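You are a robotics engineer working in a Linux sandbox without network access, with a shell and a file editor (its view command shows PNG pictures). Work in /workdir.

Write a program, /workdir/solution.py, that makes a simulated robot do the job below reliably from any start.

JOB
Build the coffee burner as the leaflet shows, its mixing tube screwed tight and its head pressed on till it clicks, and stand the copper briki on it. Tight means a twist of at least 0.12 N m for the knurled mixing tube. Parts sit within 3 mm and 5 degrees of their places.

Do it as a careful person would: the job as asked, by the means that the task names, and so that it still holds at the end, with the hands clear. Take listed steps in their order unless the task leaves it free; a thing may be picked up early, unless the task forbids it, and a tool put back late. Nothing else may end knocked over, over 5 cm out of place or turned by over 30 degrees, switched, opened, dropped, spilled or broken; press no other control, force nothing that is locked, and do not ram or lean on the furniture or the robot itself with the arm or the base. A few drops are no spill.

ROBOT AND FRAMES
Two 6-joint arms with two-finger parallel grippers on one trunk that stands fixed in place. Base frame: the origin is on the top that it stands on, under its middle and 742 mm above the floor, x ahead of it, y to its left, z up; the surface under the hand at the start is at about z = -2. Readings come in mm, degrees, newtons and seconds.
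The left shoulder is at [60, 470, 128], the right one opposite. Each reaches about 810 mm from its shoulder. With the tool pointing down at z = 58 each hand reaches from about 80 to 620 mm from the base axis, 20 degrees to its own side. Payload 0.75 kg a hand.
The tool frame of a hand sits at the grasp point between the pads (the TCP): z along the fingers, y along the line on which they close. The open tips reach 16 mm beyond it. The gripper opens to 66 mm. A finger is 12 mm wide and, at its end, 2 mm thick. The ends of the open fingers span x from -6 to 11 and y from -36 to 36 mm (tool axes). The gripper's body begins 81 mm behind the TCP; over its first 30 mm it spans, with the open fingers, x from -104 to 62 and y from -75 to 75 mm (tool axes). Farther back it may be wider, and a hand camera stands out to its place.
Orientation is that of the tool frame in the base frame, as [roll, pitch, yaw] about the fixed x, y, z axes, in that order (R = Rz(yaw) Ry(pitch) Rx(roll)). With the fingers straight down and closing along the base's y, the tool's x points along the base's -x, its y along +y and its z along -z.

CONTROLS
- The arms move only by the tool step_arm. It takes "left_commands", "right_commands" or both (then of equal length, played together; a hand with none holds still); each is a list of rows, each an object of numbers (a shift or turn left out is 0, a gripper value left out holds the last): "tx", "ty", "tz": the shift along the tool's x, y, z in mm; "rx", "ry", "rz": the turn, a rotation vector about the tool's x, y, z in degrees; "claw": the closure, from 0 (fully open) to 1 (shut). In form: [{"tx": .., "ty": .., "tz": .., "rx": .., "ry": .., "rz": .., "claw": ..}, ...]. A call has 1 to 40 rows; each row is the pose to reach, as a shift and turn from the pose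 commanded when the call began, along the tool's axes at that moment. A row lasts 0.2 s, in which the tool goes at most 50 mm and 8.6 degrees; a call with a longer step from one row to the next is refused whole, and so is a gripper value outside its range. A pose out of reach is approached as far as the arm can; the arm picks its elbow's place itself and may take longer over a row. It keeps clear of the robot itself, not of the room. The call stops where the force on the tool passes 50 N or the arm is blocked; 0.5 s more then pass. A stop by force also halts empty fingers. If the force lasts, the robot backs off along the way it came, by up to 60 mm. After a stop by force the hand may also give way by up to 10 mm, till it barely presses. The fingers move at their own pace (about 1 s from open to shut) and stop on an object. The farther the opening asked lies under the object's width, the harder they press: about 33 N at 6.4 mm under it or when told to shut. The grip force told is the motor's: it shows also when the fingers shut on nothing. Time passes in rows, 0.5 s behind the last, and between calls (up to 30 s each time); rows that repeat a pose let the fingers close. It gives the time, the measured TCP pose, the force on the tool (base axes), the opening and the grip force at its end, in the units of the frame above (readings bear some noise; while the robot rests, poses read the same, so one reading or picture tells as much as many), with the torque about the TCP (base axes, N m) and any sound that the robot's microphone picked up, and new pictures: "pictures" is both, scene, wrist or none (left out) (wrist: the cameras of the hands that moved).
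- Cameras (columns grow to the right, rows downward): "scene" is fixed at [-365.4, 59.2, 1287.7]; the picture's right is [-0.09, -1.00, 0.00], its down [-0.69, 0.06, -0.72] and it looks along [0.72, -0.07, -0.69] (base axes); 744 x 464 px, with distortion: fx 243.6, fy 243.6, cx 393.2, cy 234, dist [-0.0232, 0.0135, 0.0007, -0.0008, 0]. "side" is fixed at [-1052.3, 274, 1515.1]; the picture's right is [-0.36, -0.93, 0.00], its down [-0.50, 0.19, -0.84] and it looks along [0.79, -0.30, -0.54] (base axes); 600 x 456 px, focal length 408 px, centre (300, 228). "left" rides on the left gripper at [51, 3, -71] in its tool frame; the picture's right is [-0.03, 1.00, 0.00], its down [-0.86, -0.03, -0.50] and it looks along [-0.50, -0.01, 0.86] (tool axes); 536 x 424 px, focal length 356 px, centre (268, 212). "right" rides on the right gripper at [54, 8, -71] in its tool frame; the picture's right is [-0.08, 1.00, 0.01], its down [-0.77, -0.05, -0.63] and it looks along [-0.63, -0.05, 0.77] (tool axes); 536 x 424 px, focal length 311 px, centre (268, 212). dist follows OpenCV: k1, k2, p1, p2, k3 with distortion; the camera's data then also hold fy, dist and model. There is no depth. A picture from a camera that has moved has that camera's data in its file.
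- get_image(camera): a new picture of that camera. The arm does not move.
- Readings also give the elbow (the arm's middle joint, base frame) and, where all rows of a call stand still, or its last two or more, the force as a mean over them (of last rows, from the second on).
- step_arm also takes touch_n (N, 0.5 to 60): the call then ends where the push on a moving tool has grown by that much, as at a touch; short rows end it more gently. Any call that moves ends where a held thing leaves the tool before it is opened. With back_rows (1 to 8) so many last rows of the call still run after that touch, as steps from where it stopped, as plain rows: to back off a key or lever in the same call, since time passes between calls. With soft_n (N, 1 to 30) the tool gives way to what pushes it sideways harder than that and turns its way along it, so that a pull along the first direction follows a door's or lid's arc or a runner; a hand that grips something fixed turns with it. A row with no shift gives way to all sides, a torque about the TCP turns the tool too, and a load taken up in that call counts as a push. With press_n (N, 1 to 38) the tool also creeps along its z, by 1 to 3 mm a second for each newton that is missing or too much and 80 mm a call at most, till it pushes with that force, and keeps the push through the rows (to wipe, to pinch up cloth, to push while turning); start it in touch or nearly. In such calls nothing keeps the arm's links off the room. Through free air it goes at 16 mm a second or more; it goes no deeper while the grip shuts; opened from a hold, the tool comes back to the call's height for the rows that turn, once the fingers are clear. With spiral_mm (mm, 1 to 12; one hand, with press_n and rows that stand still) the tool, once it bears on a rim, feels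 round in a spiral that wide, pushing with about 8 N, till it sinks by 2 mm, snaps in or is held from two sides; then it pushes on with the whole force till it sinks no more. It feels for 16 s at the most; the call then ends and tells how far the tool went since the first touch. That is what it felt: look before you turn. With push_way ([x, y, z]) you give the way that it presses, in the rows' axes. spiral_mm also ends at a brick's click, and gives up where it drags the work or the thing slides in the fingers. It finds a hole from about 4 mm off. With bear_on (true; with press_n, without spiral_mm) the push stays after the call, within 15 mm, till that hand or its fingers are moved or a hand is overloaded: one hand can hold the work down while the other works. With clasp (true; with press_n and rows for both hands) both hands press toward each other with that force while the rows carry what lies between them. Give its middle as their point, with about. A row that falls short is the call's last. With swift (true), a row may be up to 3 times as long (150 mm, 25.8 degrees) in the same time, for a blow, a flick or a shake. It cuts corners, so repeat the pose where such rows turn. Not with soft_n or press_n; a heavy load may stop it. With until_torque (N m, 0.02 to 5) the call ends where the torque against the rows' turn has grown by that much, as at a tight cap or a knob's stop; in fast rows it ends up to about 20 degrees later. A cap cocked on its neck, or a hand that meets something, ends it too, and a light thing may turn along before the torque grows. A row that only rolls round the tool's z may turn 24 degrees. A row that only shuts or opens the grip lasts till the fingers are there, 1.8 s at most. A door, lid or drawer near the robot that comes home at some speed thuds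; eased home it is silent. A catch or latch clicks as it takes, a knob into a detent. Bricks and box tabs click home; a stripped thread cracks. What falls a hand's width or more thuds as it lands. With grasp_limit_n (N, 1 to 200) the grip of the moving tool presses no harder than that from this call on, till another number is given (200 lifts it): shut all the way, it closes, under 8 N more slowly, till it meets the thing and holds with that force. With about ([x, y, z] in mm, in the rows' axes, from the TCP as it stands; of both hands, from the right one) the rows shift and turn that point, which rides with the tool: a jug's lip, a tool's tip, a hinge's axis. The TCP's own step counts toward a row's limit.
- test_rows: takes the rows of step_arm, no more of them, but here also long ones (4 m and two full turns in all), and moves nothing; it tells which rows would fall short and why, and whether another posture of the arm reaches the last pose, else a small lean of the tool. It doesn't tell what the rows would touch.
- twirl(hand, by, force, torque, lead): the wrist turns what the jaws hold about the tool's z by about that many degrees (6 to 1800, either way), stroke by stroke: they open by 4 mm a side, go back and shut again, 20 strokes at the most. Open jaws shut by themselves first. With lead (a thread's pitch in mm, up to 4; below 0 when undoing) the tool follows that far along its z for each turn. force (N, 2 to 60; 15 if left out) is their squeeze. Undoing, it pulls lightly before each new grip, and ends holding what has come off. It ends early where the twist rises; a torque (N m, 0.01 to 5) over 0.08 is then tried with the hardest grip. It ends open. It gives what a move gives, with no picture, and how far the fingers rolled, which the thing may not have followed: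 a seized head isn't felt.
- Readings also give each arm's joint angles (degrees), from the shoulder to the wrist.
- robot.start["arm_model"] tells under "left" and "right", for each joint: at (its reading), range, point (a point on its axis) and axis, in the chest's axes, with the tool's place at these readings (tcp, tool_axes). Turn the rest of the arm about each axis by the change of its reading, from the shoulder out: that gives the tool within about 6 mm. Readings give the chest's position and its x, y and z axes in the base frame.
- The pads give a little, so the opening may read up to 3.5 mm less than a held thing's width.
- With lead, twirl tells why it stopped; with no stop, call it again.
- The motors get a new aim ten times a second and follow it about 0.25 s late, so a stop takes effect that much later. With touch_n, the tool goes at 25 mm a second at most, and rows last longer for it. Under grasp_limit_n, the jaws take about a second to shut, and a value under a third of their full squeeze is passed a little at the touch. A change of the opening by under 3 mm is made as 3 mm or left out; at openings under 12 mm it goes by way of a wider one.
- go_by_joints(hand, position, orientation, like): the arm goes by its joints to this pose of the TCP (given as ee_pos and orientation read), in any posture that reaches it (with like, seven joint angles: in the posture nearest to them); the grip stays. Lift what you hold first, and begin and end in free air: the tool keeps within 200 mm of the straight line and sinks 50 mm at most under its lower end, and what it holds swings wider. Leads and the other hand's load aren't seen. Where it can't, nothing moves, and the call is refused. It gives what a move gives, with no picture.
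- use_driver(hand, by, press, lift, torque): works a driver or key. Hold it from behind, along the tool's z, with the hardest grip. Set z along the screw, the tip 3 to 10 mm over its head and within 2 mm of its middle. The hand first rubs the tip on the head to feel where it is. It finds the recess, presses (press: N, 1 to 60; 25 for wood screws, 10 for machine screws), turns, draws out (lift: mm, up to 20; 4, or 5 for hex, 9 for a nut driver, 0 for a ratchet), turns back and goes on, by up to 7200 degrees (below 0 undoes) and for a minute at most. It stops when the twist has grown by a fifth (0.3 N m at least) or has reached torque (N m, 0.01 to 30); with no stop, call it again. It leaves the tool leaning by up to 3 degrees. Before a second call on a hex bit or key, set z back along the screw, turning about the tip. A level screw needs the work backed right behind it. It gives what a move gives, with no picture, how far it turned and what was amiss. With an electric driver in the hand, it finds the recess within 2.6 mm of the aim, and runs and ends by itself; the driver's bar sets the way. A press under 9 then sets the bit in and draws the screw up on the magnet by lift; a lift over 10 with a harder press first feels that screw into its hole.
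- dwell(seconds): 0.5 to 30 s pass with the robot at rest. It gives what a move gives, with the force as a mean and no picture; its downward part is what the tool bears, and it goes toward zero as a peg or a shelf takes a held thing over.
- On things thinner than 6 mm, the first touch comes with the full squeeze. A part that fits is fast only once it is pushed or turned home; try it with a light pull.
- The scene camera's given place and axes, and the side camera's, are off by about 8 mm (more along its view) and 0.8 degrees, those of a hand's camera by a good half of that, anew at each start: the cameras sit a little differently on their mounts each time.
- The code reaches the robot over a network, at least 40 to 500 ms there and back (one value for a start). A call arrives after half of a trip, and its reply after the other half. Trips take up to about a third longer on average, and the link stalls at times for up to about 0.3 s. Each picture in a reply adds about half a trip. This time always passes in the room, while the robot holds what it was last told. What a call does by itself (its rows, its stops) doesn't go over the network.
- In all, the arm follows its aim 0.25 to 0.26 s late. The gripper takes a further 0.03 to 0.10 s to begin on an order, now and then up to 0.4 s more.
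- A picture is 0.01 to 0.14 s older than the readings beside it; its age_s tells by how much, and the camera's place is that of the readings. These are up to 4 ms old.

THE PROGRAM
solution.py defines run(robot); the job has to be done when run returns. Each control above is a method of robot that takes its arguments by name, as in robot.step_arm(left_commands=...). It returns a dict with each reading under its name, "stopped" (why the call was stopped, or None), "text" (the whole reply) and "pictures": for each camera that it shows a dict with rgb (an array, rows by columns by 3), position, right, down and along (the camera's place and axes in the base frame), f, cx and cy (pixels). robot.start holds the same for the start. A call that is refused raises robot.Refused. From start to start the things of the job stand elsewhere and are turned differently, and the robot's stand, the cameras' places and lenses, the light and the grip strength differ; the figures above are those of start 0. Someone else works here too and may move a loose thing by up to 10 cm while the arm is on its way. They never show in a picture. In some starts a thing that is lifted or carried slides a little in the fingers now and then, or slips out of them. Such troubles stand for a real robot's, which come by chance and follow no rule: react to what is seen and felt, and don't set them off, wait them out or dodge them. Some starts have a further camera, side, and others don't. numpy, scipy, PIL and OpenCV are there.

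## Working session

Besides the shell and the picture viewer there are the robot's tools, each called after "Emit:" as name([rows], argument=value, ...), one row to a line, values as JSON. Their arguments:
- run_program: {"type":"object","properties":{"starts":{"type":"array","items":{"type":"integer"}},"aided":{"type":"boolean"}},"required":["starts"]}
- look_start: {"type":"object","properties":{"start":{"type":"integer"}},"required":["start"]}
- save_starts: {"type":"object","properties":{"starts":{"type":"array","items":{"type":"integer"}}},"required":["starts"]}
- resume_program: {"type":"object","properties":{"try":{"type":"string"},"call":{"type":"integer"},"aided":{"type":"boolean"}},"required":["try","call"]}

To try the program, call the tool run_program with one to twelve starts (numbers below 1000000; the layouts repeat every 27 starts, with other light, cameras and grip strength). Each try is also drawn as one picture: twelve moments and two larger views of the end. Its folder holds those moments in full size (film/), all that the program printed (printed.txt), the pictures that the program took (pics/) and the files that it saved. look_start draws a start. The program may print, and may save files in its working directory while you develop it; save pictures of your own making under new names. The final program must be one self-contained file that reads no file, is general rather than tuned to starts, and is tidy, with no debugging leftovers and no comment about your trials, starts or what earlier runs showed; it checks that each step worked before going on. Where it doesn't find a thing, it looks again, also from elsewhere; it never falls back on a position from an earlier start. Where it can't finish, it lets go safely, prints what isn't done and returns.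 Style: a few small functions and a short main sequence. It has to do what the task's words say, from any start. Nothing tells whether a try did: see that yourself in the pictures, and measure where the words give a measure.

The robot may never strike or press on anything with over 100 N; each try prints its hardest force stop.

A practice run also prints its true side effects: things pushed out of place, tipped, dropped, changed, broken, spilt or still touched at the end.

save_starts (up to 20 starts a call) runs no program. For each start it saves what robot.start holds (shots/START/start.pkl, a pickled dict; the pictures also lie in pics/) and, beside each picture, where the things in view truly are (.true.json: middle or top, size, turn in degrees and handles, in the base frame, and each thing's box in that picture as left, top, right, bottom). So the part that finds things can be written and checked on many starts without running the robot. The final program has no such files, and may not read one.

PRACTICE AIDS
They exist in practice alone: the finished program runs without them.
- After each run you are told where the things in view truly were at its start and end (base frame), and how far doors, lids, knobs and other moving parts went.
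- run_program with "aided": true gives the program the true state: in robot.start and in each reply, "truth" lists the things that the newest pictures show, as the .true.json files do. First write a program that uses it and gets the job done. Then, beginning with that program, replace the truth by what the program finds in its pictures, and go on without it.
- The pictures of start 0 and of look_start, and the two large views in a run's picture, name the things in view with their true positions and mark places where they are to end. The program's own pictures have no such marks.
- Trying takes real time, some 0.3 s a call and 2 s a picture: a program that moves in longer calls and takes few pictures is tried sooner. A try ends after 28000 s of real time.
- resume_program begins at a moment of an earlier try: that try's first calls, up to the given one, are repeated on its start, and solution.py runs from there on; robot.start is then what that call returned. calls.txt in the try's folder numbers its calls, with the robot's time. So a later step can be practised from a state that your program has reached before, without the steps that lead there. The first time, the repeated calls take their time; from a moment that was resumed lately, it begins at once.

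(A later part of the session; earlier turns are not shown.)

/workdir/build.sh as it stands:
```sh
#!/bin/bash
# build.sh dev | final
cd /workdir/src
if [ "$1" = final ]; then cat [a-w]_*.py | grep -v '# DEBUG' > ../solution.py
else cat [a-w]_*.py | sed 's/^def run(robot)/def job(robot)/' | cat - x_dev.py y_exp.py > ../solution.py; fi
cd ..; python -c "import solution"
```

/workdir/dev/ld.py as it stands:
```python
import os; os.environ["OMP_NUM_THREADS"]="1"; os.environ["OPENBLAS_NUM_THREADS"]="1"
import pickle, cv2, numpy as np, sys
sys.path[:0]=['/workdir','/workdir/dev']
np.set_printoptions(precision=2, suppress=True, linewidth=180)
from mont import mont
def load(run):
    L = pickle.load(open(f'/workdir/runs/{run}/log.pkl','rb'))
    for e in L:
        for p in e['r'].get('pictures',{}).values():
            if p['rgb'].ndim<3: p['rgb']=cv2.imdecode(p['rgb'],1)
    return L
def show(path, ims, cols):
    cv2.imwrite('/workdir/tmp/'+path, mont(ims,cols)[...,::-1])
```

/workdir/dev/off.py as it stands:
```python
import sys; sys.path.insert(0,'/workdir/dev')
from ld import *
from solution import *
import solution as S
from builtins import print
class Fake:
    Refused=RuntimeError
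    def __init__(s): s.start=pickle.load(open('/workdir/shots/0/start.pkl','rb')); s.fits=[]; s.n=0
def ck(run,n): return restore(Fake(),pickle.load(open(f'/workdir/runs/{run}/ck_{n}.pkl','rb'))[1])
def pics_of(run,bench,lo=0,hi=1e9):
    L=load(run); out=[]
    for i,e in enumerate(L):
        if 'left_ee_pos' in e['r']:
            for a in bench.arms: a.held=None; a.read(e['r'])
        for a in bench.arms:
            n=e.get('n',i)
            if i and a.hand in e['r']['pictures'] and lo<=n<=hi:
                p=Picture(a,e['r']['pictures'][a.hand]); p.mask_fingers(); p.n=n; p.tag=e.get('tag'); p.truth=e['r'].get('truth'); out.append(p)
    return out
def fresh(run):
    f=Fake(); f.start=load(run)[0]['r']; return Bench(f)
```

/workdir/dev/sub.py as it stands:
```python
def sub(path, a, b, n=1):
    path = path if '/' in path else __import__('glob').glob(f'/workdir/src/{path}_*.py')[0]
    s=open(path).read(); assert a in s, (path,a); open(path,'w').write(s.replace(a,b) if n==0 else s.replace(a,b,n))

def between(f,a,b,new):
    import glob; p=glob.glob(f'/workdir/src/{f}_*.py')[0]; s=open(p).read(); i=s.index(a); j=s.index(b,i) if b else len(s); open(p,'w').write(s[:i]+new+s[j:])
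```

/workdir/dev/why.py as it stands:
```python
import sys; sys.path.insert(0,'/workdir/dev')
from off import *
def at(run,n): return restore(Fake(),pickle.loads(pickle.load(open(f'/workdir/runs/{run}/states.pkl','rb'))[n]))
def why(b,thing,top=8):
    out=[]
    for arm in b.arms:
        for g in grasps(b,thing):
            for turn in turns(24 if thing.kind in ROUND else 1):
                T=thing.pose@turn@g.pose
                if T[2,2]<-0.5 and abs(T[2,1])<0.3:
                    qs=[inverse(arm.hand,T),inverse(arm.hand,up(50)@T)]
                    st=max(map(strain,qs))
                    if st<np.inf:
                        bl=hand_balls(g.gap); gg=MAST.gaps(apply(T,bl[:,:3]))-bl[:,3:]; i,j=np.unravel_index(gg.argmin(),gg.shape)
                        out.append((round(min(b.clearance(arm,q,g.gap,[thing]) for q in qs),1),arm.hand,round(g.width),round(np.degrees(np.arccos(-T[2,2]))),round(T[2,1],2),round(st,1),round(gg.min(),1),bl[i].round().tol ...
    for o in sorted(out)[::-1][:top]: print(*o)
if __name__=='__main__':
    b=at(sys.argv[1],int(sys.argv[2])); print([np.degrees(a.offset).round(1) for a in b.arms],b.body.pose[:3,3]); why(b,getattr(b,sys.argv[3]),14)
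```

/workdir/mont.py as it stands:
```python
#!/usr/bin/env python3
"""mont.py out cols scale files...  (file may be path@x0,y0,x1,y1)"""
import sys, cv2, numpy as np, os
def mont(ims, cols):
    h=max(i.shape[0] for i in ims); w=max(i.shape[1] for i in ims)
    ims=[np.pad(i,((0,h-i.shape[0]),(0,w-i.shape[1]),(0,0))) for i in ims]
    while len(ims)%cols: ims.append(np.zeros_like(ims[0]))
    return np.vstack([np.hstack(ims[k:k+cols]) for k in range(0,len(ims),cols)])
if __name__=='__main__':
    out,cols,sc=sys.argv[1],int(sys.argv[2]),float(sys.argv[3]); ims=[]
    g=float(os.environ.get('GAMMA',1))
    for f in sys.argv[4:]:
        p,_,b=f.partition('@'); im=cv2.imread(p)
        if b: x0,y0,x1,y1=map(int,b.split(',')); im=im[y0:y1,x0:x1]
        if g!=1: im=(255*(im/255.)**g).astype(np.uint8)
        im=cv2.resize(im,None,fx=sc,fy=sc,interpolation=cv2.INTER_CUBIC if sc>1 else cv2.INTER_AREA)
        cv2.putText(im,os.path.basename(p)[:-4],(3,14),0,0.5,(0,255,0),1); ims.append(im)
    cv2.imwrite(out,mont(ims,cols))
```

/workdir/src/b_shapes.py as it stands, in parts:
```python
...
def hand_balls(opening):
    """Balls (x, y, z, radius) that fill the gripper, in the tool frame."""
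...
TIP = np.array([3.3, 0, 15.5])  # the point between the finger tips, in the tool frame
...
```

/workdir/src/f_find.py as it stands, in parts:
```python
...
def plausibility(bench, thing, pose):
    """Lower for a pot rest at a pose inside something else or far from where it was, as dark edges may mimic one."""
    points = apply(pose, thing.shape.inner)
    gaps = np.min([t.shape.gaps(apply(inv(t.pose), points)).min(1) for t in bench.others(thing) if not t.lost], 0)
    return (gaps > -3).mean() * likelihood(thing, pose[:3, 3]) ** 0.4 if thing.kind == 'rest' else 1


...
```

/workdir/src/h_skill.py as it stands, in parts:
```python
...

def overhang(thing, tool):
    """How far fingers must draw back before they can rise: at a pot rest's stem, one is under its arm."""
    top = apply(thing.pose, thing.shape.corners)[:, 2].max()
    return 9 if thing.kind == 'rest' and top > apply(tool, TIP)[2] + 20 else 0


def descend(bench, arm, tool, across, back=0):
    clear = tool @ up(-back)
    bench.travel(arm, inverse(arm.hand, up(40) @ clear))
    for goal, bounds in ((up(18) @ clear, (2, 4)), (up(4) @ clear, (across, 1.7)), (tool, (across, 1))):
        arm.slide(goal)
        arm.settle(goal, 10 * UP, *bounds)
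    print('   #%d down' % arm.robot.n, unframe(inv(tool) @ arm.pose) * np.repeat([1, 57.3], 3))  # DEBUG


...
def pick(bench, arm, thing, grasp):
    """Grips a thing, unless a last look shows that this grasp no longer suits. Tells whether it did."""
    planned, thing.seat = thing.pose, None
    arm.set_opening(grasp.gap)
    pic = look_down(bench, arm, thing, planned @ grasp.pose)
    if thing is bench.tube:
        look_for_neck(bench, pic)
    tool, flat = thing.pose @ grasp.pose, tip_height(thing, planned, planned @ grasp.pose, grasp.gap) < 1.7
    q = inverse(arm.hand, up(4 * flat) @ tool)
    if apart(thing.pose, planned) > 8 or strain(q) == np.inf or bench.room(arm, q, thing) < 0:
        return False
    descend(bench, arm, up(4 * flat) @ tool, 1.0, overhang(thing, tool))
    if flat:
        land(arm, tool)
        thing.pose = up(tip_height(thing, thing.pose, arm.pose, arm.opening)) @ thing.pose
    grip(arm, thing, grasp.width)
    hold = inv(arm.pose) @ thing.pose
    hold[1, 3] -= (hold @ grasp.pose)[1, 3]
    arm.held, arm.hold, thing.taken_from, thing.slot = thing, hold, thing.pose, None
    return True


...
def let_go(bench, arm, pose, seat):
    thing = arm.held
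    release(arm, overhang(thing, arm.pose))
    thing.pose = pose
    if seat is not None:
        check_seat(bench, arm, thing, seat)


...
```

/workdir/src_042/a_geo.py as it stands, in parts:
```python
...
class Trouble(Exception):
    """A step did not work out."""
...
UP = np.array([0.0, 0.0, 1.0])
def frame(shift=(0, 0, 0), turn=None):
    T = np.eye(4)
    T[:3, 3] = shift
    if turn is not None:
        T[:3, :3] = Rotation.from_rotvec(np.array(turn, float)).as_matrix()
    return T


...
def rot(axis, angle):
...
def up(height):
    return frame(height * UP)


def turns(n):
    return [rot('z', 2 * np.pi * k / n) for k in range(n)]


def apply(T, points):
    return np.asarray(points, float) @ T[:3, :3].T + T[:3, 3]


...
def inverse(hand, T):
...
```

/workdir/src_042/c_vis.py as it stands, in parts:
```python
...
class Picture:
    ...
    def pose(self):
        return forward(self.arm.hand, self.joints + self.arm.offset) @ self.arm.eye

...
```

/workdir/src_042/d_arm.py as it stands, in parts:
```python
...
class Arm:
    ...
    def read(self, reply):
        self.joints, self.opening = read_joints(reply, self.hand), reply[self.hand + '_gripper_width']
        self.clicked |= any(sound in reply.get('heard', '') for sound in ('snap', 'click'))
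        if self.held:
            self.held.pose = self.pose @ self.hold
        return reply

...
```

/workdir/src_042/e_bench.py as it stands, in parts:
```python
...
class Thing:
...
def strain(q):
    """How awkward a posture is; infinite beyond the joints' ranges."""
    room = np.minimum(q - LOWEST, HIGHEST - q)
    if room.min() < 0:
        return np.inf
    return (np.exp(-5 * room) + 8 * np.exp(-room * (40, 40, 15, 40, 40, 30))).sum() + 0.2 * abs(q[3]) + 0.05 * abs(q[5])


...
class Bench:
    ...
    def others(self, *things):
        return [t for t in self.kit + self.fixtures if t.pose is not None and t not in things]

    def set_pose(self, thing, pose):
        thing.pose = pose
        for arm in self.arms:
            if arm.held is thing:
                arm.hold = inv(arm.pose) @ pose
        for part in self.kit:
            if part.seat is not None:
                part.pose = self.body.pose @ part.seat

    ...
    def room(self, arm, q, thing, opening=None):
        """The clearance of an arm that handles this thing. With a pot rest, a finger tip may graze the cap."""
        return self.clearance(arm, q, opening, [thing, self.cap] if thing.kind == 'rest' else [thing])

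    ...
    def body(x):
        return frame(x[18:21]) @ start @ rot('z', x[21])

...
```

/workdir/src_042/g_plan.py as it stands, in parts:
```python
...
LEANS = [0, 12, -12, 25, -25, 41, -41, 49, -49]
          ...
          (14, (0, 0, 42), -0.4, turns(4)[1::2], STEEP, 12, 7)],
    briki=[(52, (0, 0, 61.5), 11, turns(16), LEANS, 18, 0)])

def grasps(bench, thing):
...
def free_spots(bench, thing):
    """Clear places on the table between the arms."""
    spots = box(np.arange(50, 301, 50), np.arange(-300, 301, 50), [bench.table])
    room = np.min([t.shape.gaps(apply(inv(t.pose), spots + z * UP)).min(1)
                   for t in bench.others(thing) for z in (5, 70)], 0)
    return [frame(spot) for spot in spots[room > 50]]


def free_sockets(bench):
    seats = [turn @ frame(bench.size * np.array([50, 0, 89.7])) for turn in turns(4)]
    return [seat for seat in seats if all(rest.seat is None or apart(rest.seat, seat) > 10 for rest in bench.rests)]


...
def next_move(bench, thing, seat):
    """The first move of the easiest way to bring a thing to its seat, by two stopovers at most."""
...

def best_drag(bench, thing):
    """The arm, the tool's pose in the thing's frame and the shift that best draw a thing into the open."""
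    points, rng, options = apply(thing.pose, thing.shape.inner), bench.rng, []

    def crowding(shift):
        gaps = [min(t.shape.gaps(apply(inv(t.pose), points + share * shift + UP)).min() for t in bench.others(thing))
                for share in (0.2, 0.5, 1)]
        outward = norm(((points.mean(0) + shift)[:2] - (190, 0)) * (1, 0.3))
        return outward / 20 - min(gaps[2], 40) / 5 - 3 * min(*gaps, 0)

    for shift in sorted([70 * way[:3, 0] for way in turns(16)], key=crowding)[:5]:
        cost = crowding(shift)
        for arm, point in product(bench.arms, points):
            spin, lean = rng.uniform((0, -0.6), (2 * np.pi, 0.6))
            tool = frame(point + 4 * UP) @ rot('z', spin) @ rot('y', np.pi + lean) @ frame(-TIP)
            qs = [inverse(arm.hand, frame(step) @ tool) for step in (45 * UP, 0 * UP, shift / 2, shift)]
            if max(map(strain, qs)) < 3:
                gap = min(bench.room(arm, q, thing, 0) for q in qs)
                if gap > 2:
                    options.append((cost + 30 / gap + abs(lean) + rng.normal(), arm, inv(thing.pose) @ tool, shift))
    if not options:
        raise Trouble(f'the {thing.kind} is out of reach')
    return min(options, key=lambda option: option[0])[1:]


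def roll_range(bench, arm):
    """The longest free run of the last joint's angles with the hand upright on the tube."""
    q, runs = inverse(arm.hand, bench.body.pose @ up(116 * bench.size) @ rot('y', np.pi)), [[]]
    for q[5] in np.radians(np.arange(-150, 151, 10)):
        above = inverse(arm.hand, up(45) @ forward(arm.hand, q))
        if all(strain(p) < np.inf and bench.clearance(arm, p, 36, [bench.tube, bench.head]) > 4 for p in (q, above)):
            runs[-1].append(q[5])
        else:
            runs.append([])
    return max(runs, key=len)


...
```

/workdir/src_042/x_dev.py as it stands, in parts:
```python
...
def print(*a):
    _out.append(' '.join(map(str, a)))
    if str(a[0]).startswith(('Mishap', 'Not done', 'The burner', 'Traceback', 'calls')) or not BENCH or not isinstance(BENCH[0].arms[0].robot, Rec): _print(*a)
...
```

```bash
cd /workdir; cat > dev/dr.py <<'E'
import sys,time; sys.path.insert(0,'/workdir/dev')
from why import *
b=at('042_start261',1188); t=[r for r in b.rests if r.seat is None][0]
print(t.pose[:3,3],b.rack.pose[:3,3],b.body.pose[:3,3],b.leaflet.pose[:3,3])
pts=apply(t.pose,t.shape.inner); rng=b.rng
for dist in (70,40):
  o=[]
  for way in turns(16):
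    shift=dist*way[:3,0]; n=0
    for arm,point in product(b.arms,pts):
        spin, lean = rng.uniform((0, -0.6), (2 * np.pi, 0.6))
        tool = frame(point + 4 * UP) @ rot('z', spin) @ rot('y', np.pi + lean) @ frame(-TIP)
        qs = [inverse(arm.hand, frame(step) @ tool) for step in (45 * UP, 0 * UP, shift / 2, shift)]
        n+= max(map(strain, qs)) < 3 and all(b.room(arm, q, t, 0)>2 for q in qs)
    gaps = [min(x.shape.gaps(apply(inv(x.pose), pts + share * shift + UP)).min() for x in b.others(t)) for share in (0.2, 0.5, 1)]
    o.append('%d:%d(%d,%d)'%(np.degrees(np.arctan2(shift[1],shift[0])),n,min(gaps),gaps[2]))
  print(dist,*o)
E
python dev/dr.py
```

```text
[284.38 -10.43  -1.5 ] [254.51 -96.7   -4.06] [239.65  50.9   -4.24] [396.    64.    -4.06]
70 0:0(-2,-2) 22:0(1,1) 45:1(4,14) 67:0(0,11) 90:0(-3,-1) 112:0(-3,-1) 135:0(-3,-1) 157:0(-4,-1) 180:1(-4,-3) -157:1(-4,-4) -135:0(-4,-4) -112:0(-4,-4) -90:0(-4,-4) -67:1(-3,-3) -45:0(0,13) -22:1(3,4)
40 0:3(0,24) 22:2(0,28) 45:2(0,21) 67:1(-3,6) 90:1(-3,-1) 112:2(-3,-1) 135:2(-4,-1) 157:0(-4,-1) 180:0(-4,-4) -157:1(-4,-4) -135:0(-4,-4) -112:0(-4,-4) -90:0(-4,-4) -67:1(-4,-4) -45:2(-3,5) -22:1(-1,17)
```

```bash
cd /workdir; python - <<'E'
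import sys,glob; sys.path.insert(0,'dev')
from ld import *
for r in sorted(glob.glob('runs/042*')+glob.glob('runs/036_start232')):
    L=load(r[5:])
    for i,e in enumerate(L):
        if 'left the tool' in e['r'].get('text',''):
            h=list(e['kw'])[0].split('_')[0]; j=i
            while not (L[j]['name']=='step_arm' and L[j]['kw'].get(h+'_commands',[{}])[0].get('claw')==1): j-=1
            p=[x for x in L[j:i] if 'time' in x['r'] and h+'_ee_pos' in x['r']]
            print(r[-3:],i,'calls since grip',i-j,'t',round(e['r']['time']-p[0]['r']['time'],1),'moved',(np.array(e['r'][h+'_ee_pos'])-p[0]['r'][h+'_ee_pos']).round(),'w',p[0]['r'][h+'_gripper_width'],p[-1]['r'][h+'_gripper_width'],e['r'][h+'_gripper_width'],e['r'][h+'_grip_force'],e['r'].get('heard'))
E
```

```text
232 441 calls since grip 2 t 4.3 moved [ -0.  10. 121.] w 45.7 45.7 0.0 25.9 None
259 399 calls since grip 1 t 2.4 moved [ 0.  2. 30.] w 44.6 44.6 0.0 24.2 None
259 674 calls since grip 1 t 2.6 moved [-3.  3. 30.] w 45.5 45.5 0.0 24.4 None
260 562 calls since grip 2 t 5.9 moved [ 80. 228. 137.] w 42.6 42.6 0.0 24.2 thud
261 442 calls since grip 1 t 3.2 moved [-1. -0. 46.] w 41.2 41.2 0.0 22.7 None
261 682 calls since grip 1 t 2.9 moved [-0.  1. 46.] w 2.9 2.9 0.0 26.0 None
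262 498 calls since grip 1 t 2.1 moved [-0. -0. 28.] w 41.8 41.8 0.0 23.0 None
264 102 calls since grip 2 t 4.7 moved [-26.  91. 135.] w 20.1 20.1 0.0 26.0 None
```

```bash
cd /workdir; python - <<'E'
import sys; sys.path.insert(0,'dev')
from sub import sub, between
between('g', 'def best_drag', 'def roll_range', '''def best_drag(bench, thing):
    """The arm, the tool's pose in the thing's frame and the shift that best draw a thing into the open."""
    points, rng, options = apply(thing.pose, thing.shape.inner), bench.rng, []

    def crowding(shift):
        gaps = [bench.gaps(points + share * shift + UP, thing).min() for share in (0.2, 0.5, 1)]
        outward = norm(((points.mean(0) + shift)[:2] - (190, 0)) * (1, 0.3))
        return outward / 20 - min(gaps[2], 40) / 5 - 3 * min(*gaps, 0)

    def room(arm, tool):
        q = inverse(arm.hand, tool)
        return bench.room(arm, q, thing, 0) if strain(q) < 3 else 0

    shifts = [length * way[:3, 0] for way in turns(16) for length in (40, 70, 100)]
    shifts = sorted([(crowding(shift), shift) for shift in shifts], key=lambda option: option[0])[:20]
    for _, point, arm in product(range(12), points, bench.arms):
        spin, lean = rng.uniform((0, -0.6), (2 * np.pi, 0.6))
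        tool = frame(point + 4 * UP) @ rot('z', spin) @ rot('y', np.pi + lean) @ frame(-TIP)
        if len(options) < 200 and room(arm, tool) > 2 and room(arm, up(45) @ tool) > 2:
            for cost, shift in shifts:
                gap = min(room(arm, frame(share * shift) @ tool) for share in (0, 0.33, 0.67, 1))
                if gap > 2:
                    options.append((cost + 30 / gap + abs(lean) + rng.normal(), arm, inv(thing.pose) @ tool, shift))
    if not options:
        raise Trouble(f'the {thing.kind} is out of reach')
    return min(options, key=lambda option: option[0])[1:]


''')
sub('e', '''    def set_pose(self''', '''    def gaps(self, points, thing):
        """How far each point is from all things but this one."""
        return np.min([t.shape.gaps(apply(inv(t.pose), points)).min(1) for t in self.others(thing) if not t.lost], 0)

    def set_pose(self''')
sub('g', '''    room = np.min([t.shape.gaps(apply(inv(t.pose), spots + z * UP)).min(1)
                   for t in bench.others(thing) for z in (5, 70)], 0)
''', '''    room = np.min([bench.gaps(spots + height * UP, thing) for height in (5, 70)], 0)
''')
sub('f', '''    points = apply(pose, thing.shape.inner)
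    gaps = np.min([t.shape.gaps(apply(inv(t.pose), points)).min(1) for t in bench.others(thing) if not t.lost], 0)
''', '''    gaps = bench.gaps(apply(pose, thing.shape.inner), thing)
''')
E
./build.sh; python - <<'E'
import sys,time; sys.path.insert(0,'/workdir/dev')
from why import *
for n in (1188,721):
    b=at('042_start261',n); t=[r for r in b.rests if r.seat is None][0]; seat=free_sockets(b)[0]
    for k in range(4):
        t0=time.time(); a,h,s=best_drag(b,t); t.pose=frame(s)@t.pose; t1=time.time()-t0
        m=next_move(b,t,seat); print(n,a.hand,apply(h,TIP),s,apply(t.pose,t.shape.inner.mean(0)),round(t1),'cost',m.cost)
        if m.cost<np.inf: break
E
cat dev/y_inject.py
```

```text
1188 right [-5.05  4.1  21.58] [36.96 15.31  0.  ] [350.03 -22.61  -1.59] 7 cost 26.04533966559559
721 right [ 4.04 -1.63 68.56] [70.71 70.71  0.  ] [374.99   5.6   21.79] 1 cost 6.381833649903177
RESUME = None
MAX_MISHAPS = 18
INJECT = dict(rest=0.5, briki=1.5, head=0.3, cap=0.3, tube=0.3)
def tighten(bench):
    mount(bench, bench.tube, up(95 * bench.size))
def press_head(bench):
    mount(bench, bench.head, up(132.5 * bench.size))
_mount = mount
def mount(bench, thing, seat):
    _mount(bench, thing, seat @ up(8.5 * (thing.kind == 'cap')))
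```

```bash
cd /workdir; cat > src/y_exp.py <<'E'
RESUME = None
MAX_MISHAPS = 24
INJECT = dict(rest=0.35, briki=1.0, head=0.15, cap=0.15, tube=0.15)
E
./build.sh
```

```text
(no output)
```

Emit:
run_program(starts=[266,267,268,269,270,271], aided=true)

```text
start 266: the program ran to its end; ended at 1316 s after 804 calls; force stops 0; side effects: none; picture: runs/043_start266/film.png
truly, at the start (base frame, mm): burner body middle [215.0, -58.0, 48.0], turned -103.0 degrees; flame cap middle [-48.0, 111.0, -3.0], turned -34.0 degrees; pot rest middle [265.0, -265.0, 30.0], turned 121.0 degrees; pot rest middle [234.0, -284.0, 30.0], turned 121.0 degrees; pot rest middle [202.0, -303.0, 30.0], turned 121.0 degrees; pot rest middle [170.0, -322.0, 30.0], turned 121.0 degrees; copper briki middle [11.0, -144.0, 35.0], turned 171.0 degrees; knurled mixing tube middle [204.0, 70.0, 2.0], turned -3.0 degrees; burner head middle [196.0, 201.0, -2.0], turned 117.0 degrees; cappuccino cup middle [444.0, 463.0, 27.0], turned -123.0 degrees; pot rest rack middle [210.0, -281.0, 1.0], turned 121.0 degrees; wine jug middle [396.0, 823.0, 45.0], turned -31.0 degrees; ouzo glass middle [563.0, -498.0, 40.0], turned -92.0 degrees; leaflet middle [483.0, 99.0, 113.0], turned -79.0 degrees
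truly, at the end (base frame, mm): burner body middle [214.0, -58.0, 48.0], turned -103.0 degrees; flame cap middle [214.0, -58.0, 134.0], turned -106.0 degrees; pot rest middle [206.0, -92.0, 119.0], turned -103.0 degrees; pot rest middle [222.0, -24.0, 119.0], turned 78.0 degrees; pot rest middle [180.0, -51.0, 119.0], turned 167.0 degrees; copper briki middle [204.0, -97.0, 199.0], turned -103.0 degrees; knurled mixing tube middle [214.0, -58.0, 106.0], turned -164.0 degrees; burner head middle [214.0, -58.0, 126.0], turned -137.0 degrees; cappuccino cup middle [444.0, 463.0, 27.0], turned -123.0 degrees; pot rest rack middle [208.0, -281.0, 1.0], turned 120.0 degrees; ouzo glass middle [563.0, -498.0, 40.0], turned -92.0 degrees
Mishap: practice drop
Mishap: no grasp suited the rest as it was
Mishap: practice drop
The burner is built and the briki is on it.
calls 804 cpu 140

start 267: the program ran to its end; ended at 3017 s after 1556 calls; force stops 1, the hardest at 50 N; side effects: none; picture: runs/043_start267/film.png
truly, at the start (base frame, mm): burner body middle [146.0, 38.0, 45.0], turned -99.0 degrees; flame cap middle [275.0, 301.0, -4.0], turned -141.0 degrees; pot rest middle [147.0, -331.0, 28.0], turned 84.0 degrees; pot rest middle [112.0, -328.0, 28.0], turned 84.0 degrees; pot rest middle [77.0, -324.0, 28.0], turned 84.0 degrees; pot rest middle [42.0, -321.0, 28.0], turned 84.0 degrees; copper briki middle [121.0, -118.0, 33.0], turned 26.0 degrees; knurled mixing tube middle [241.0, 116.0, 1.0], turned -108.0 degrees; burner head middle [13.0, -130.0, -3.0], turned 163.0 degrees; ouzo glass middle [470.0, -527.0, 41.0], turned -21.0 degrees; cappuccino cup middle [619.0, 507.0, 24.0], turned -98.0 degrees; pot rest rack middle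 [96.0, -312.0, 0.0], turned 84.0 degrees; leaflet middle [356.0, -60.0, 128.0], turned -101.0 degrees
truly, at the end (base frame, mm): burner body middle [168.0, -26.0, 45.0], turned -102.0 degrees; flame cap middle [168.0, -25.0, 128.0], turned -47.0 degrees; pot rest middle [175.0, 8.0, 114.0], turned 78.0 degrees; pot rest middle [202.0, -33.0, 114.0], turned -12.0 degrees; pot rest middle [160.0, -60.0, 114.0], turned -102.0 degrees; pot rest middle [134.0, -17.0, 114.0], turned 168.0 degrees; copper briki middle [-20.0, -68.0, 20.0], turned 175.0 degrees; burner head middle [168.0, -26.0, 120.0], turned 90.0 degrees; ouzo glass middle [470.0, -527.0, 41.0], turned -21.0 degrees; pot rest rack middle [96.0, -314.0, 0.0], turned 85.0 degrees
Mishap: the right arm fell short (stopped in row 2 (right hand): the force on the tool passed its limit at 50 N (the readings are from after the stop); the commanded pose is now the measured one)
Mishap: practice drop
Mishap: the right arm fell short (out of reach)
Mishap: the right arm fell short (out of reach)
Mishap: practice drop
Mishap: no grasp suited the rest as it was
Mishap: practice drop
Mishap: no grasp suited the briki as it was
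Mishap: no grasp suited the briki as it was
Mishap: no grasp suited the briki as it was
Mishap: no grasp suited the briki as it was
Mishap: no grasp suited the briki as it was
Mishap: no grasp suited the briki as it was
Mishap: no grasp suited the briki as it was
Mishap: no grasp suited the briki as it was
Mishap: no grasp suited the briki as it was
Mishap: no grasp suited the briki as it was
Mishap: no grasp suited the briki as it was
Not done: stand the briki on
calls 1556 cpu 475

start 268: the program ran to its end; ended at 1808 s after 952 calls; force stops 0; side effects: none; picture: runs/043_start268/film.png
truly, at the start (base frame, mm): burner body middle [187.0, 122.0, 55.0], turned -179.0 degrees; flame cap middle [318.0, -108.0, 4.0], turned -170.0 degrees; pot rest middle [133.0, -236.0, 37.0], turned -167.0 degrees; pot rest middle [141.0, -272.0, 37.0], turned -167.0 degrees; pot rest middle [150.0, -307.0, 37.0], turned -167.0 degrees; pot rest middle [158.0, -343.0, 37.0], turned -167.0 degrees; copper briki middle [103.0, -112.0, 42.0], turned -2.0 degrees; knurled mixing tube middle [119.0, 358.0, 8.0], turned -162.0 degrees; burner head middle [318.0, 315.0, 5.0], turned -82.0 degrees; leaflet middle [515.0, 32.0, 127.0], turned -97.0 degrees; pot rest rack middle [131.0, -293.0, 8.0], turned -167.0 degrees
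truly, at the end (base frame, mm): burner body middle [186.0, 124.0, 55.0], turned 167.0 degrees; flame cap middle [186.0, 124.0, 141.0], turned 178.0 degrees; pot rest middle [220.0, 116.0, 126.0], turned -13.0 degrees; pot rest middle [178.0, 90.0, 126.0], turned -103.0 degrees; pot rest middle [152.0, 133.0, 126.0], turned 167.0 degrees; pot rest middle [194.0, 159.0, 126.0], turned 77.0 degrees; copper briki middle [146.0, 132.0, 205.0], turned 167.0 degrees; knurled mixing tube middle [186.0, 124.0, 112.0], turned -12.0 degrees; burner head middle [186.0, 124.0, 132.0], turned -124.0 degrees; ouzo glass middle [436.0, -563.0, 50.0], turned -54.0 degrees; pot rest rack middle [130.0, -294.0, 8.0], turned -167.0 degrees
Mishap: the left arm fell short (out of reach)
Mishap: the left arm fell short (out of reach)
Mishap: the left arm fell short (out of reach)
Mishap: the left arm fell short (out of reach)
Mishap: practice drop
Mishap: practice drop
Mishap: practice drop
The burner is built and the briki is on it.
calls 952 cpu 332

start 269: the program ran to its end; ended at 2654 s after 1440 calls; force stops 0; side effects: none; picture: runs/043_start269/film.png
truly, at the start (base frame, mm): burner body middle [260.0, 89.0, 58.0], turned 48.0 degrees; flame cap middle [59.0, 319.0, 4.0], turned 123.0 degrees; pot rest middle [223.0, -72.0, 39.0], turned -94.0 degrees; pot rest middle [262.0, -74.0, 39.0], turned -94.0 degrees; pot rest middle [300.0, -77.0, 39.0], turned -94.0 degrees; pot rest middle [339.0, -79.0, 39.0], turned -94.0 degrees; copper briki middle [230.0, -277.0, 44.0], turned -52.0 degrees; knurled mixing tube middle [283.0, 257.0, 9.0], turned 152.0 degrees; burner head middle [187.0, 263.0, 6.0], turned -148.0 degrees; leaflet middle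 [529.0, 139.0, 123.0], turned -93.0 degrees; pot rest rack middle [280.0, -91.0, 9.0], turned -94.0 degrees
truly, at the end (base frame, mm): burner body middle [260.0, 90.0, 58.0], turned 47.0 degrees; flame cap middle [260.0, 90.0, 148.0], turned 37.0 degrees; pot rest middle [233.0, 117.0, 133.0], turned 137.0 degrees; pot rest middle [233.0, 63.0, 133.0], turned -132.0 degrees; pot rest middle [287.0, 117.0, 133.0], turned 47.0 degrees; pot rest middle [288.0, 65.0, 133.0], turned -43.0 degrees; copper briki middle [138.0, -280.0, 18.0], turned -41.0 degrees; knurled mixing tube middle [260.0, 90.0, 118.0], turned -163.0 degrees; burner head middle [260.0, 90.0, 139.0], turned 64.0 degrees; ouzo glass middle [531.0, -516.0, 54.0], turned -40.0 degrees; cappuccino cup middle [553.0, 561.0, 33.0], turned -90.0 degrees
Mishap: practice drop
Mishap: practice drop
Mishap: practice drop
Mishap: no grasp suited the rest as it was
Mishap: practice drop
Mishap: no grasp suited the briki as it was
Mishap: no grasp suited the briki as it was
Mishap: no grasp suited the briki as it was
Mishap: no grasp suited the briki as it was
Mishap: no grasp suited the briki as it was
Mishap: no grasp suited the briki as it was
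Mishap: no grasp suited the briki as it was
Mishap: no grasp suited the briki as it was
Mishap: no grasp suited the briki as it was
Mishap: no grasp suited the briki as it was
Mishap: no grasp suited the briki as it was
Not done: stand the briki on
calls 1440 cpu 331

start 270: the program ran to its end; ended at 2586 s after 1394 calls; force stops 0; side effects: none; picture: runs/043_start270/film.png
truly, at the start (base frame, mm): burner body middle [170.0, -102.0, 54.0], turned 7.0 degrees; flame cap middle [162.0, 67.0, 4.0], turned 47.0 degrees; pot rest middle [236.0, -480.0, 37.0], turned -16.0 degrees; pot rest middle [246.0, -445.0, 37.0], turned -16.0 degrees; pot rest middle [256.0, -410.0, 37.0], turned -16.0 degrees; pot rest middle [266.0, -375.0, 37.0], turned -16.0 degrees; copper briki middle [219.0, -239.0, 41.0], turned 60.0 degrees; knurled mixing tube middle [29.0, 266.0, 9.0], turned -158.0 degrees; burner head middle [66.0, 114.0, 5.0], turned 100.0 degrees; cappuccino cup middle [392.0, 437.0, 30.0], turned -64.0 degrees; pot rest rack middle [265.0, -431.0, 8.0], turned -16.0 degrees; wine jug middle [318.0, 773.0, 53.0], turned -26.0 degrees; ouzo glass middle [637.0, -566.0, 52.0], turned -71.0 degrees; leaflet middle [476.0, -108.0, 131.0], turned -64.0 degrees
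truly, at the end (base frame, mm): burner body middle [166.0, -110.0, 54.0], turned -7.0 degrees; flame cap middle [166.0, -110.0, 138.0], turned 133.0 degrees; pot rest middle [240.0, -597.0, 0.0], turned -114.0 degrees; pot rest middle [200.0, -114.0, 124.0], turned -7.0 degrees; pot rest middle [170.0, -74.0, 124.0], turned 83.0 degrees; pot rest middle [162.0, -145.0, 124.0], turned -97.0 degrees; copper briki middle [219.0, -239.0, 41.0], turned 60.0 degrees; knurled mixing tube middle [166.0, -110.0, 110.0], turned -134.0 degrees; burner head middle [166.0, -110.0, 130.0], turned 79.0 degrees; pot rest rack middle [268.0, -432.0, 8.0], turned -14.0 degrees; cappuccino cup middle [392.0, 437.0, 30.0], turned -64.0 degrees; wine jug middle [318.0, 773.0, 53.0], turned -26.0 degrees
Mishap: the cap is not seen where it should be
Mishap: practice drop
Mishap: practice drop
Mishap: the rest is not seen where it should be
Mishap: the rest slipped out of the fingers
Mishap: there is nothing under the right hand
Mishap: the rest is not seen where it should be
Mishap: no grasp suited the rest as it was
Mishap: no grasp suited the rest as it was
Mishap: no grasp suited the rest as it was
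Mishap: there is nothing under the right hand
Mishap: the rest is not seen where it should be
Mishap: the rest is not seen where it should be
Mishap: the rest is not seen where it should be
Mishap: there is nothing under the right hand
Mishap: the rest is not seen where it should be
Mishap: the rest is not seen where it should be
Not done: fit pot rest 4, find the knob, stand the briki on
calls 1394 cpu 703

start 271: the program ran to its end; ended at 1851 s after 1239 calls; force stops 0; side effects: none; picture: runs/043_start271/film.png
truly, at the start (base frame, mm): burner body middle [143.0, -5.0, 50.0], turned 97.0 degrees; flame cap middle [316.0, 202.0, 2.0], turned -67.0 degrees; pot rest middle [79.0, -108.0, 33.0], turned -107.0 degrees; pot rest middle [112.0, -118.0, 33.0], turned -107.0 degrees; pot rest middle [145.0, -127.0, 33.0], turned -107.0 degrees; pot rest middle [178.0, -137.0, 33.0], turned -107.0 degrees; copper briki middle [198.0, -298.0, 38.0], turned -31.0 degrees; knurled mixing tube middle [228.0, 125.0, 7.0], turned 69.0 degrees; burner head middle [2.0, 144.0, 3.0], turned 170.0 degrees; cappuccino cup middle [473.0, 552.0, 29.0], turned -58.0 degrees; ouzo glass middle [609.0, -427.0, 52.0], turned -19.0 degrees
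truly, at the end (base frame, mm): burner body middle [144.0, -8.0, 50.0], turned 96.0 degrees; flame cap middle [144.0, -8.0, 130.0], turned -71.0 degrees; pot rest middle [141.0, 26.0, 116.0], turned 96.0 degrees; pot rest middle [149.0, -42.0, 116.0], turned -84.0 degrees; pot rest middle [178.0, -3.0, 116.0], turned 6.0 degrees; pot rest middle [111.0, -12.0, 116.0], turned -174.0 degrees; copper briki middle [261.0, -240.0, 14.0], turned -37.0 degrees; knurled mixing tube middle [144.0, -8.0, 103.0], turned 68.0 degrees; burner head middle [144.0, -8.0, 122.0], turned -154.0 degrees; cappuccino cup middle [473.0, 552.0, 29.0], turned -58.0 degrees
Mishap: practice drop
Mishap: no grasp suited the briki as it was
Mishap: no grasp suited the briki as it was
Mishap: no grasp suited the briki as it was
Mishap: no grasp suited the briki as it was
Mishap: no grasp suited the briki as it was
Mishap: no grasp suited the briki as it was
Mishap: no grasp suited the briki as it was
Mishap: no grasp suited the briki as it was
Mishap: no grasp suited the briki as it was
Mishap: no grasp suited the briki as it was
Mishap: no grasp suited the briki as it was
Not done: stand the briki on
calls 1239 cpu 198
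```

```bash
cd /workdir; python - <<'E'
import sys; sys.path.insert(0,'dev')
from sub import sub, between
between('h','def overhang','def descend', '''def overhang(thing, tool, opening):
    """How far open fingers must draw back before they can rise without catching under an arm or a handle."""
    balls = np.vstack([hand_balls(opening) + np.r_[height * tool[2, :3], 0] for height in range(0, 45, 3)])
    for back in (0, *range(9, 30, 3)):
        points = apply(inv(thing.pose) @ tool @ up(-0.7 * back), balls[:, :3])
        if (thing.shape.gaps(points).min(1) > balls[:, 3]).all():
            return back
    return 0


''')
sub('h', "overhang(thing, tool))", "overhang(thing, tool, arm.gap))")
sub('h', "overhang(thing, arm.pose))", "overhang(thing, arm.pose, arm.gap))")
sub('g', "turns(16), LEANS, 18, 0)])", """turns(16), LEANS, 18, 0),
           (53, (0, 0, 24), 7, [turn @ rot('z', a) for turn in turns(4)[1::2] for a in (0.21, -0.21)], LEANS[5:], 18, 4)])""")
E
./build.sh; grep -m3 -h 'search briki 0.[5-9]' runs/043_start2{67,69,71}/out.txt | cut -c1-90; grep -h -m3 'look briki' runs/043_start2{67,69,71}/out.txt | cut -c1-90; cat > dev/bside.py <<'E'
import sys,time,re; sys.path.insert(0,'/workdir/dev')
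from why import *
for run in ('043_start267','043_start269','043_start271'):
    ns=[int(x) for x in re.findall(r'== #(\d+) briki cost inf',open(f'/workdir/runs/{run}/out.txt').read())]
    o=[]
    for n in ns[:4]:
        b=at(run,n); t=b.briki; t.lost=False; m=next_move(b,t,up(158.9*b.size))
        o.append('%d: %.1f %s z%.0f back %d'%(n,m.cost,m.arm.hand,m.goal[2,3],overhang(Thing('briki',t.shape,m.goal),m.goal@m.grasp.pose,66)))
    print(run[-3:],*o,sep=' | ')
from collections import Counter
for t in (b.briki,b.rests[0],b.tube,b.cap,b.head):
    print(t.kind,Counter((round(g.width),overhang(Thing(t.kind,t.shape,np.eye(4)),g.pose,g.gap)) for g in grasps(b,t) if g.pose[2,2]<-0.62))
E
python dev/bside.py
```

```text
   search briki 0.91 [  85.36 -135.19  -11.26] [0. 0. 1.]
   search briki 0.57 [-70.5  -84.56  47.35] [ 0.16 -0.13 -0.98]
   search briki 0.67 [-70.03 -81.75  47.62] [ 0.02 -0.1  -1.  ]
   search briki 0.86 [ 201.98 -242.32   -3.71] [0. 0. 1.]
   search briki 0.67 [ 159.15 -211.35   27.21] [-0.21  0.98 -0.03]
   search briki 0.66 [ 155.82 -208.75   27.99] [-0.22  0.97 -0.03]
   search briki 0.94 [ 159.55 -277.15   -5.06] [0. 0. 1.]
   search briki 0.78 [ 208.22 -180.14   22.54] [-0.21 -0.98 -0.03]
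   search briki 0.75 [ 201.56 -174.76   23.05] [-0.21 -0.98 -0.03]
   #970 look briki 0.92 [1.   0.38 0.7 ] [ 0.08 -0.2  -0.17] 1
   #1025 look briki 0.97 [ 2.76  8.09 -0.13] [-0.2  -0.48 -1.57] 0.83
   #1075 look briki 0.83 [ 3.49 -1.67  1.36] [-0.54 -2.02  0.4 ] 0.68
   #856 look briki 0.65 [-0.15  1.58  1.55] [0.2  0.02 0.01] 0.96
   #907 look briki 0.66 [-0.14  0.62  0.77] [ 0.72 -0.26  0.13] 1
   #959 look briki 0.76 [ 2.35 -2.4   0.26] [-1.   -0.25  0.01] 1
   #621 look briki 0.92 [-1.3  -0.35  1.37] [-0.09 -0.03 -0.15] 1
   #674 look briki 0.65 [-2.11  0.61  0.52] [ 0.04 -0.15 -0.34] 1
   #733 look briki 0.54 [ 0.71 -0.08  0.74] [-0.79  0.76  0.16] 1.0
267 | 1022: inf left z145 back 0 | 1073: inf left z145 back 0 | 1126: inf left z145 back 0 | 1177: inf left z145 back 0
269 | 904: 12.0 right z-4 back 12 | 956: 18.0 right z-4 back 9 | 1008: inf left z167 back 0 | 1059: inf left z167 back 0
271 | 670: 8.2 right z147 back 9 | 729: 8.5 right z147 back 9 | 782: 8.0 right z147 back 9 | 835: inf left z147 back 0
briki Counter({(50, 0): 96, (51, 12): 4, (51, 9): 4})
rest Counter({(4, 0): 26, (41, 0): 18, (13, 9): 4})
tube Counter({(21, 0): 18})
cap Counter({(42, 0): 9})
head Counter({(41, 0): 9})
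```

```bash
cd /workdir && ls && wc -l src/*.py && cat src/y_exp.py && cat build.sh
```

```text
build.sh
dev
mont.py
pics
runs
shots
solution.py
src
src_030
src_035
src_042
src_old_015
start0
tmp
  129 src/a_geo.py
  120 src/b_shapes.py
  127 src/c_vis.py
  144 src/d_arm.py
  223 src/e_bench.py
  318 src/f_find.py
  167 src/g_plan.py
  305 src/h_skill.py
   41 src/i_main.py
  147 src/x_dev.py
    3 src/y_exp.py
 1724 total
RESUME = None
MAX_MISHAPS = 24
INJECT = dict(rest=0.35, briki=1.0, head=0.15, cap=0.15, tube=0.15)
#!/bin/bash
# build.sh dev | final
cd /workdir/src
if [ "$1" = final ]; then cat [a-w]_*.py | grep -v '# DEBUG' > ../solution.py
else cat [a-w]_*.py | sed 's/^def run(robot)/def job(robot)/' | cat - x_dev.py y_exp.py > ../solution.py; fi
cd ..; python -c "import solution"
```

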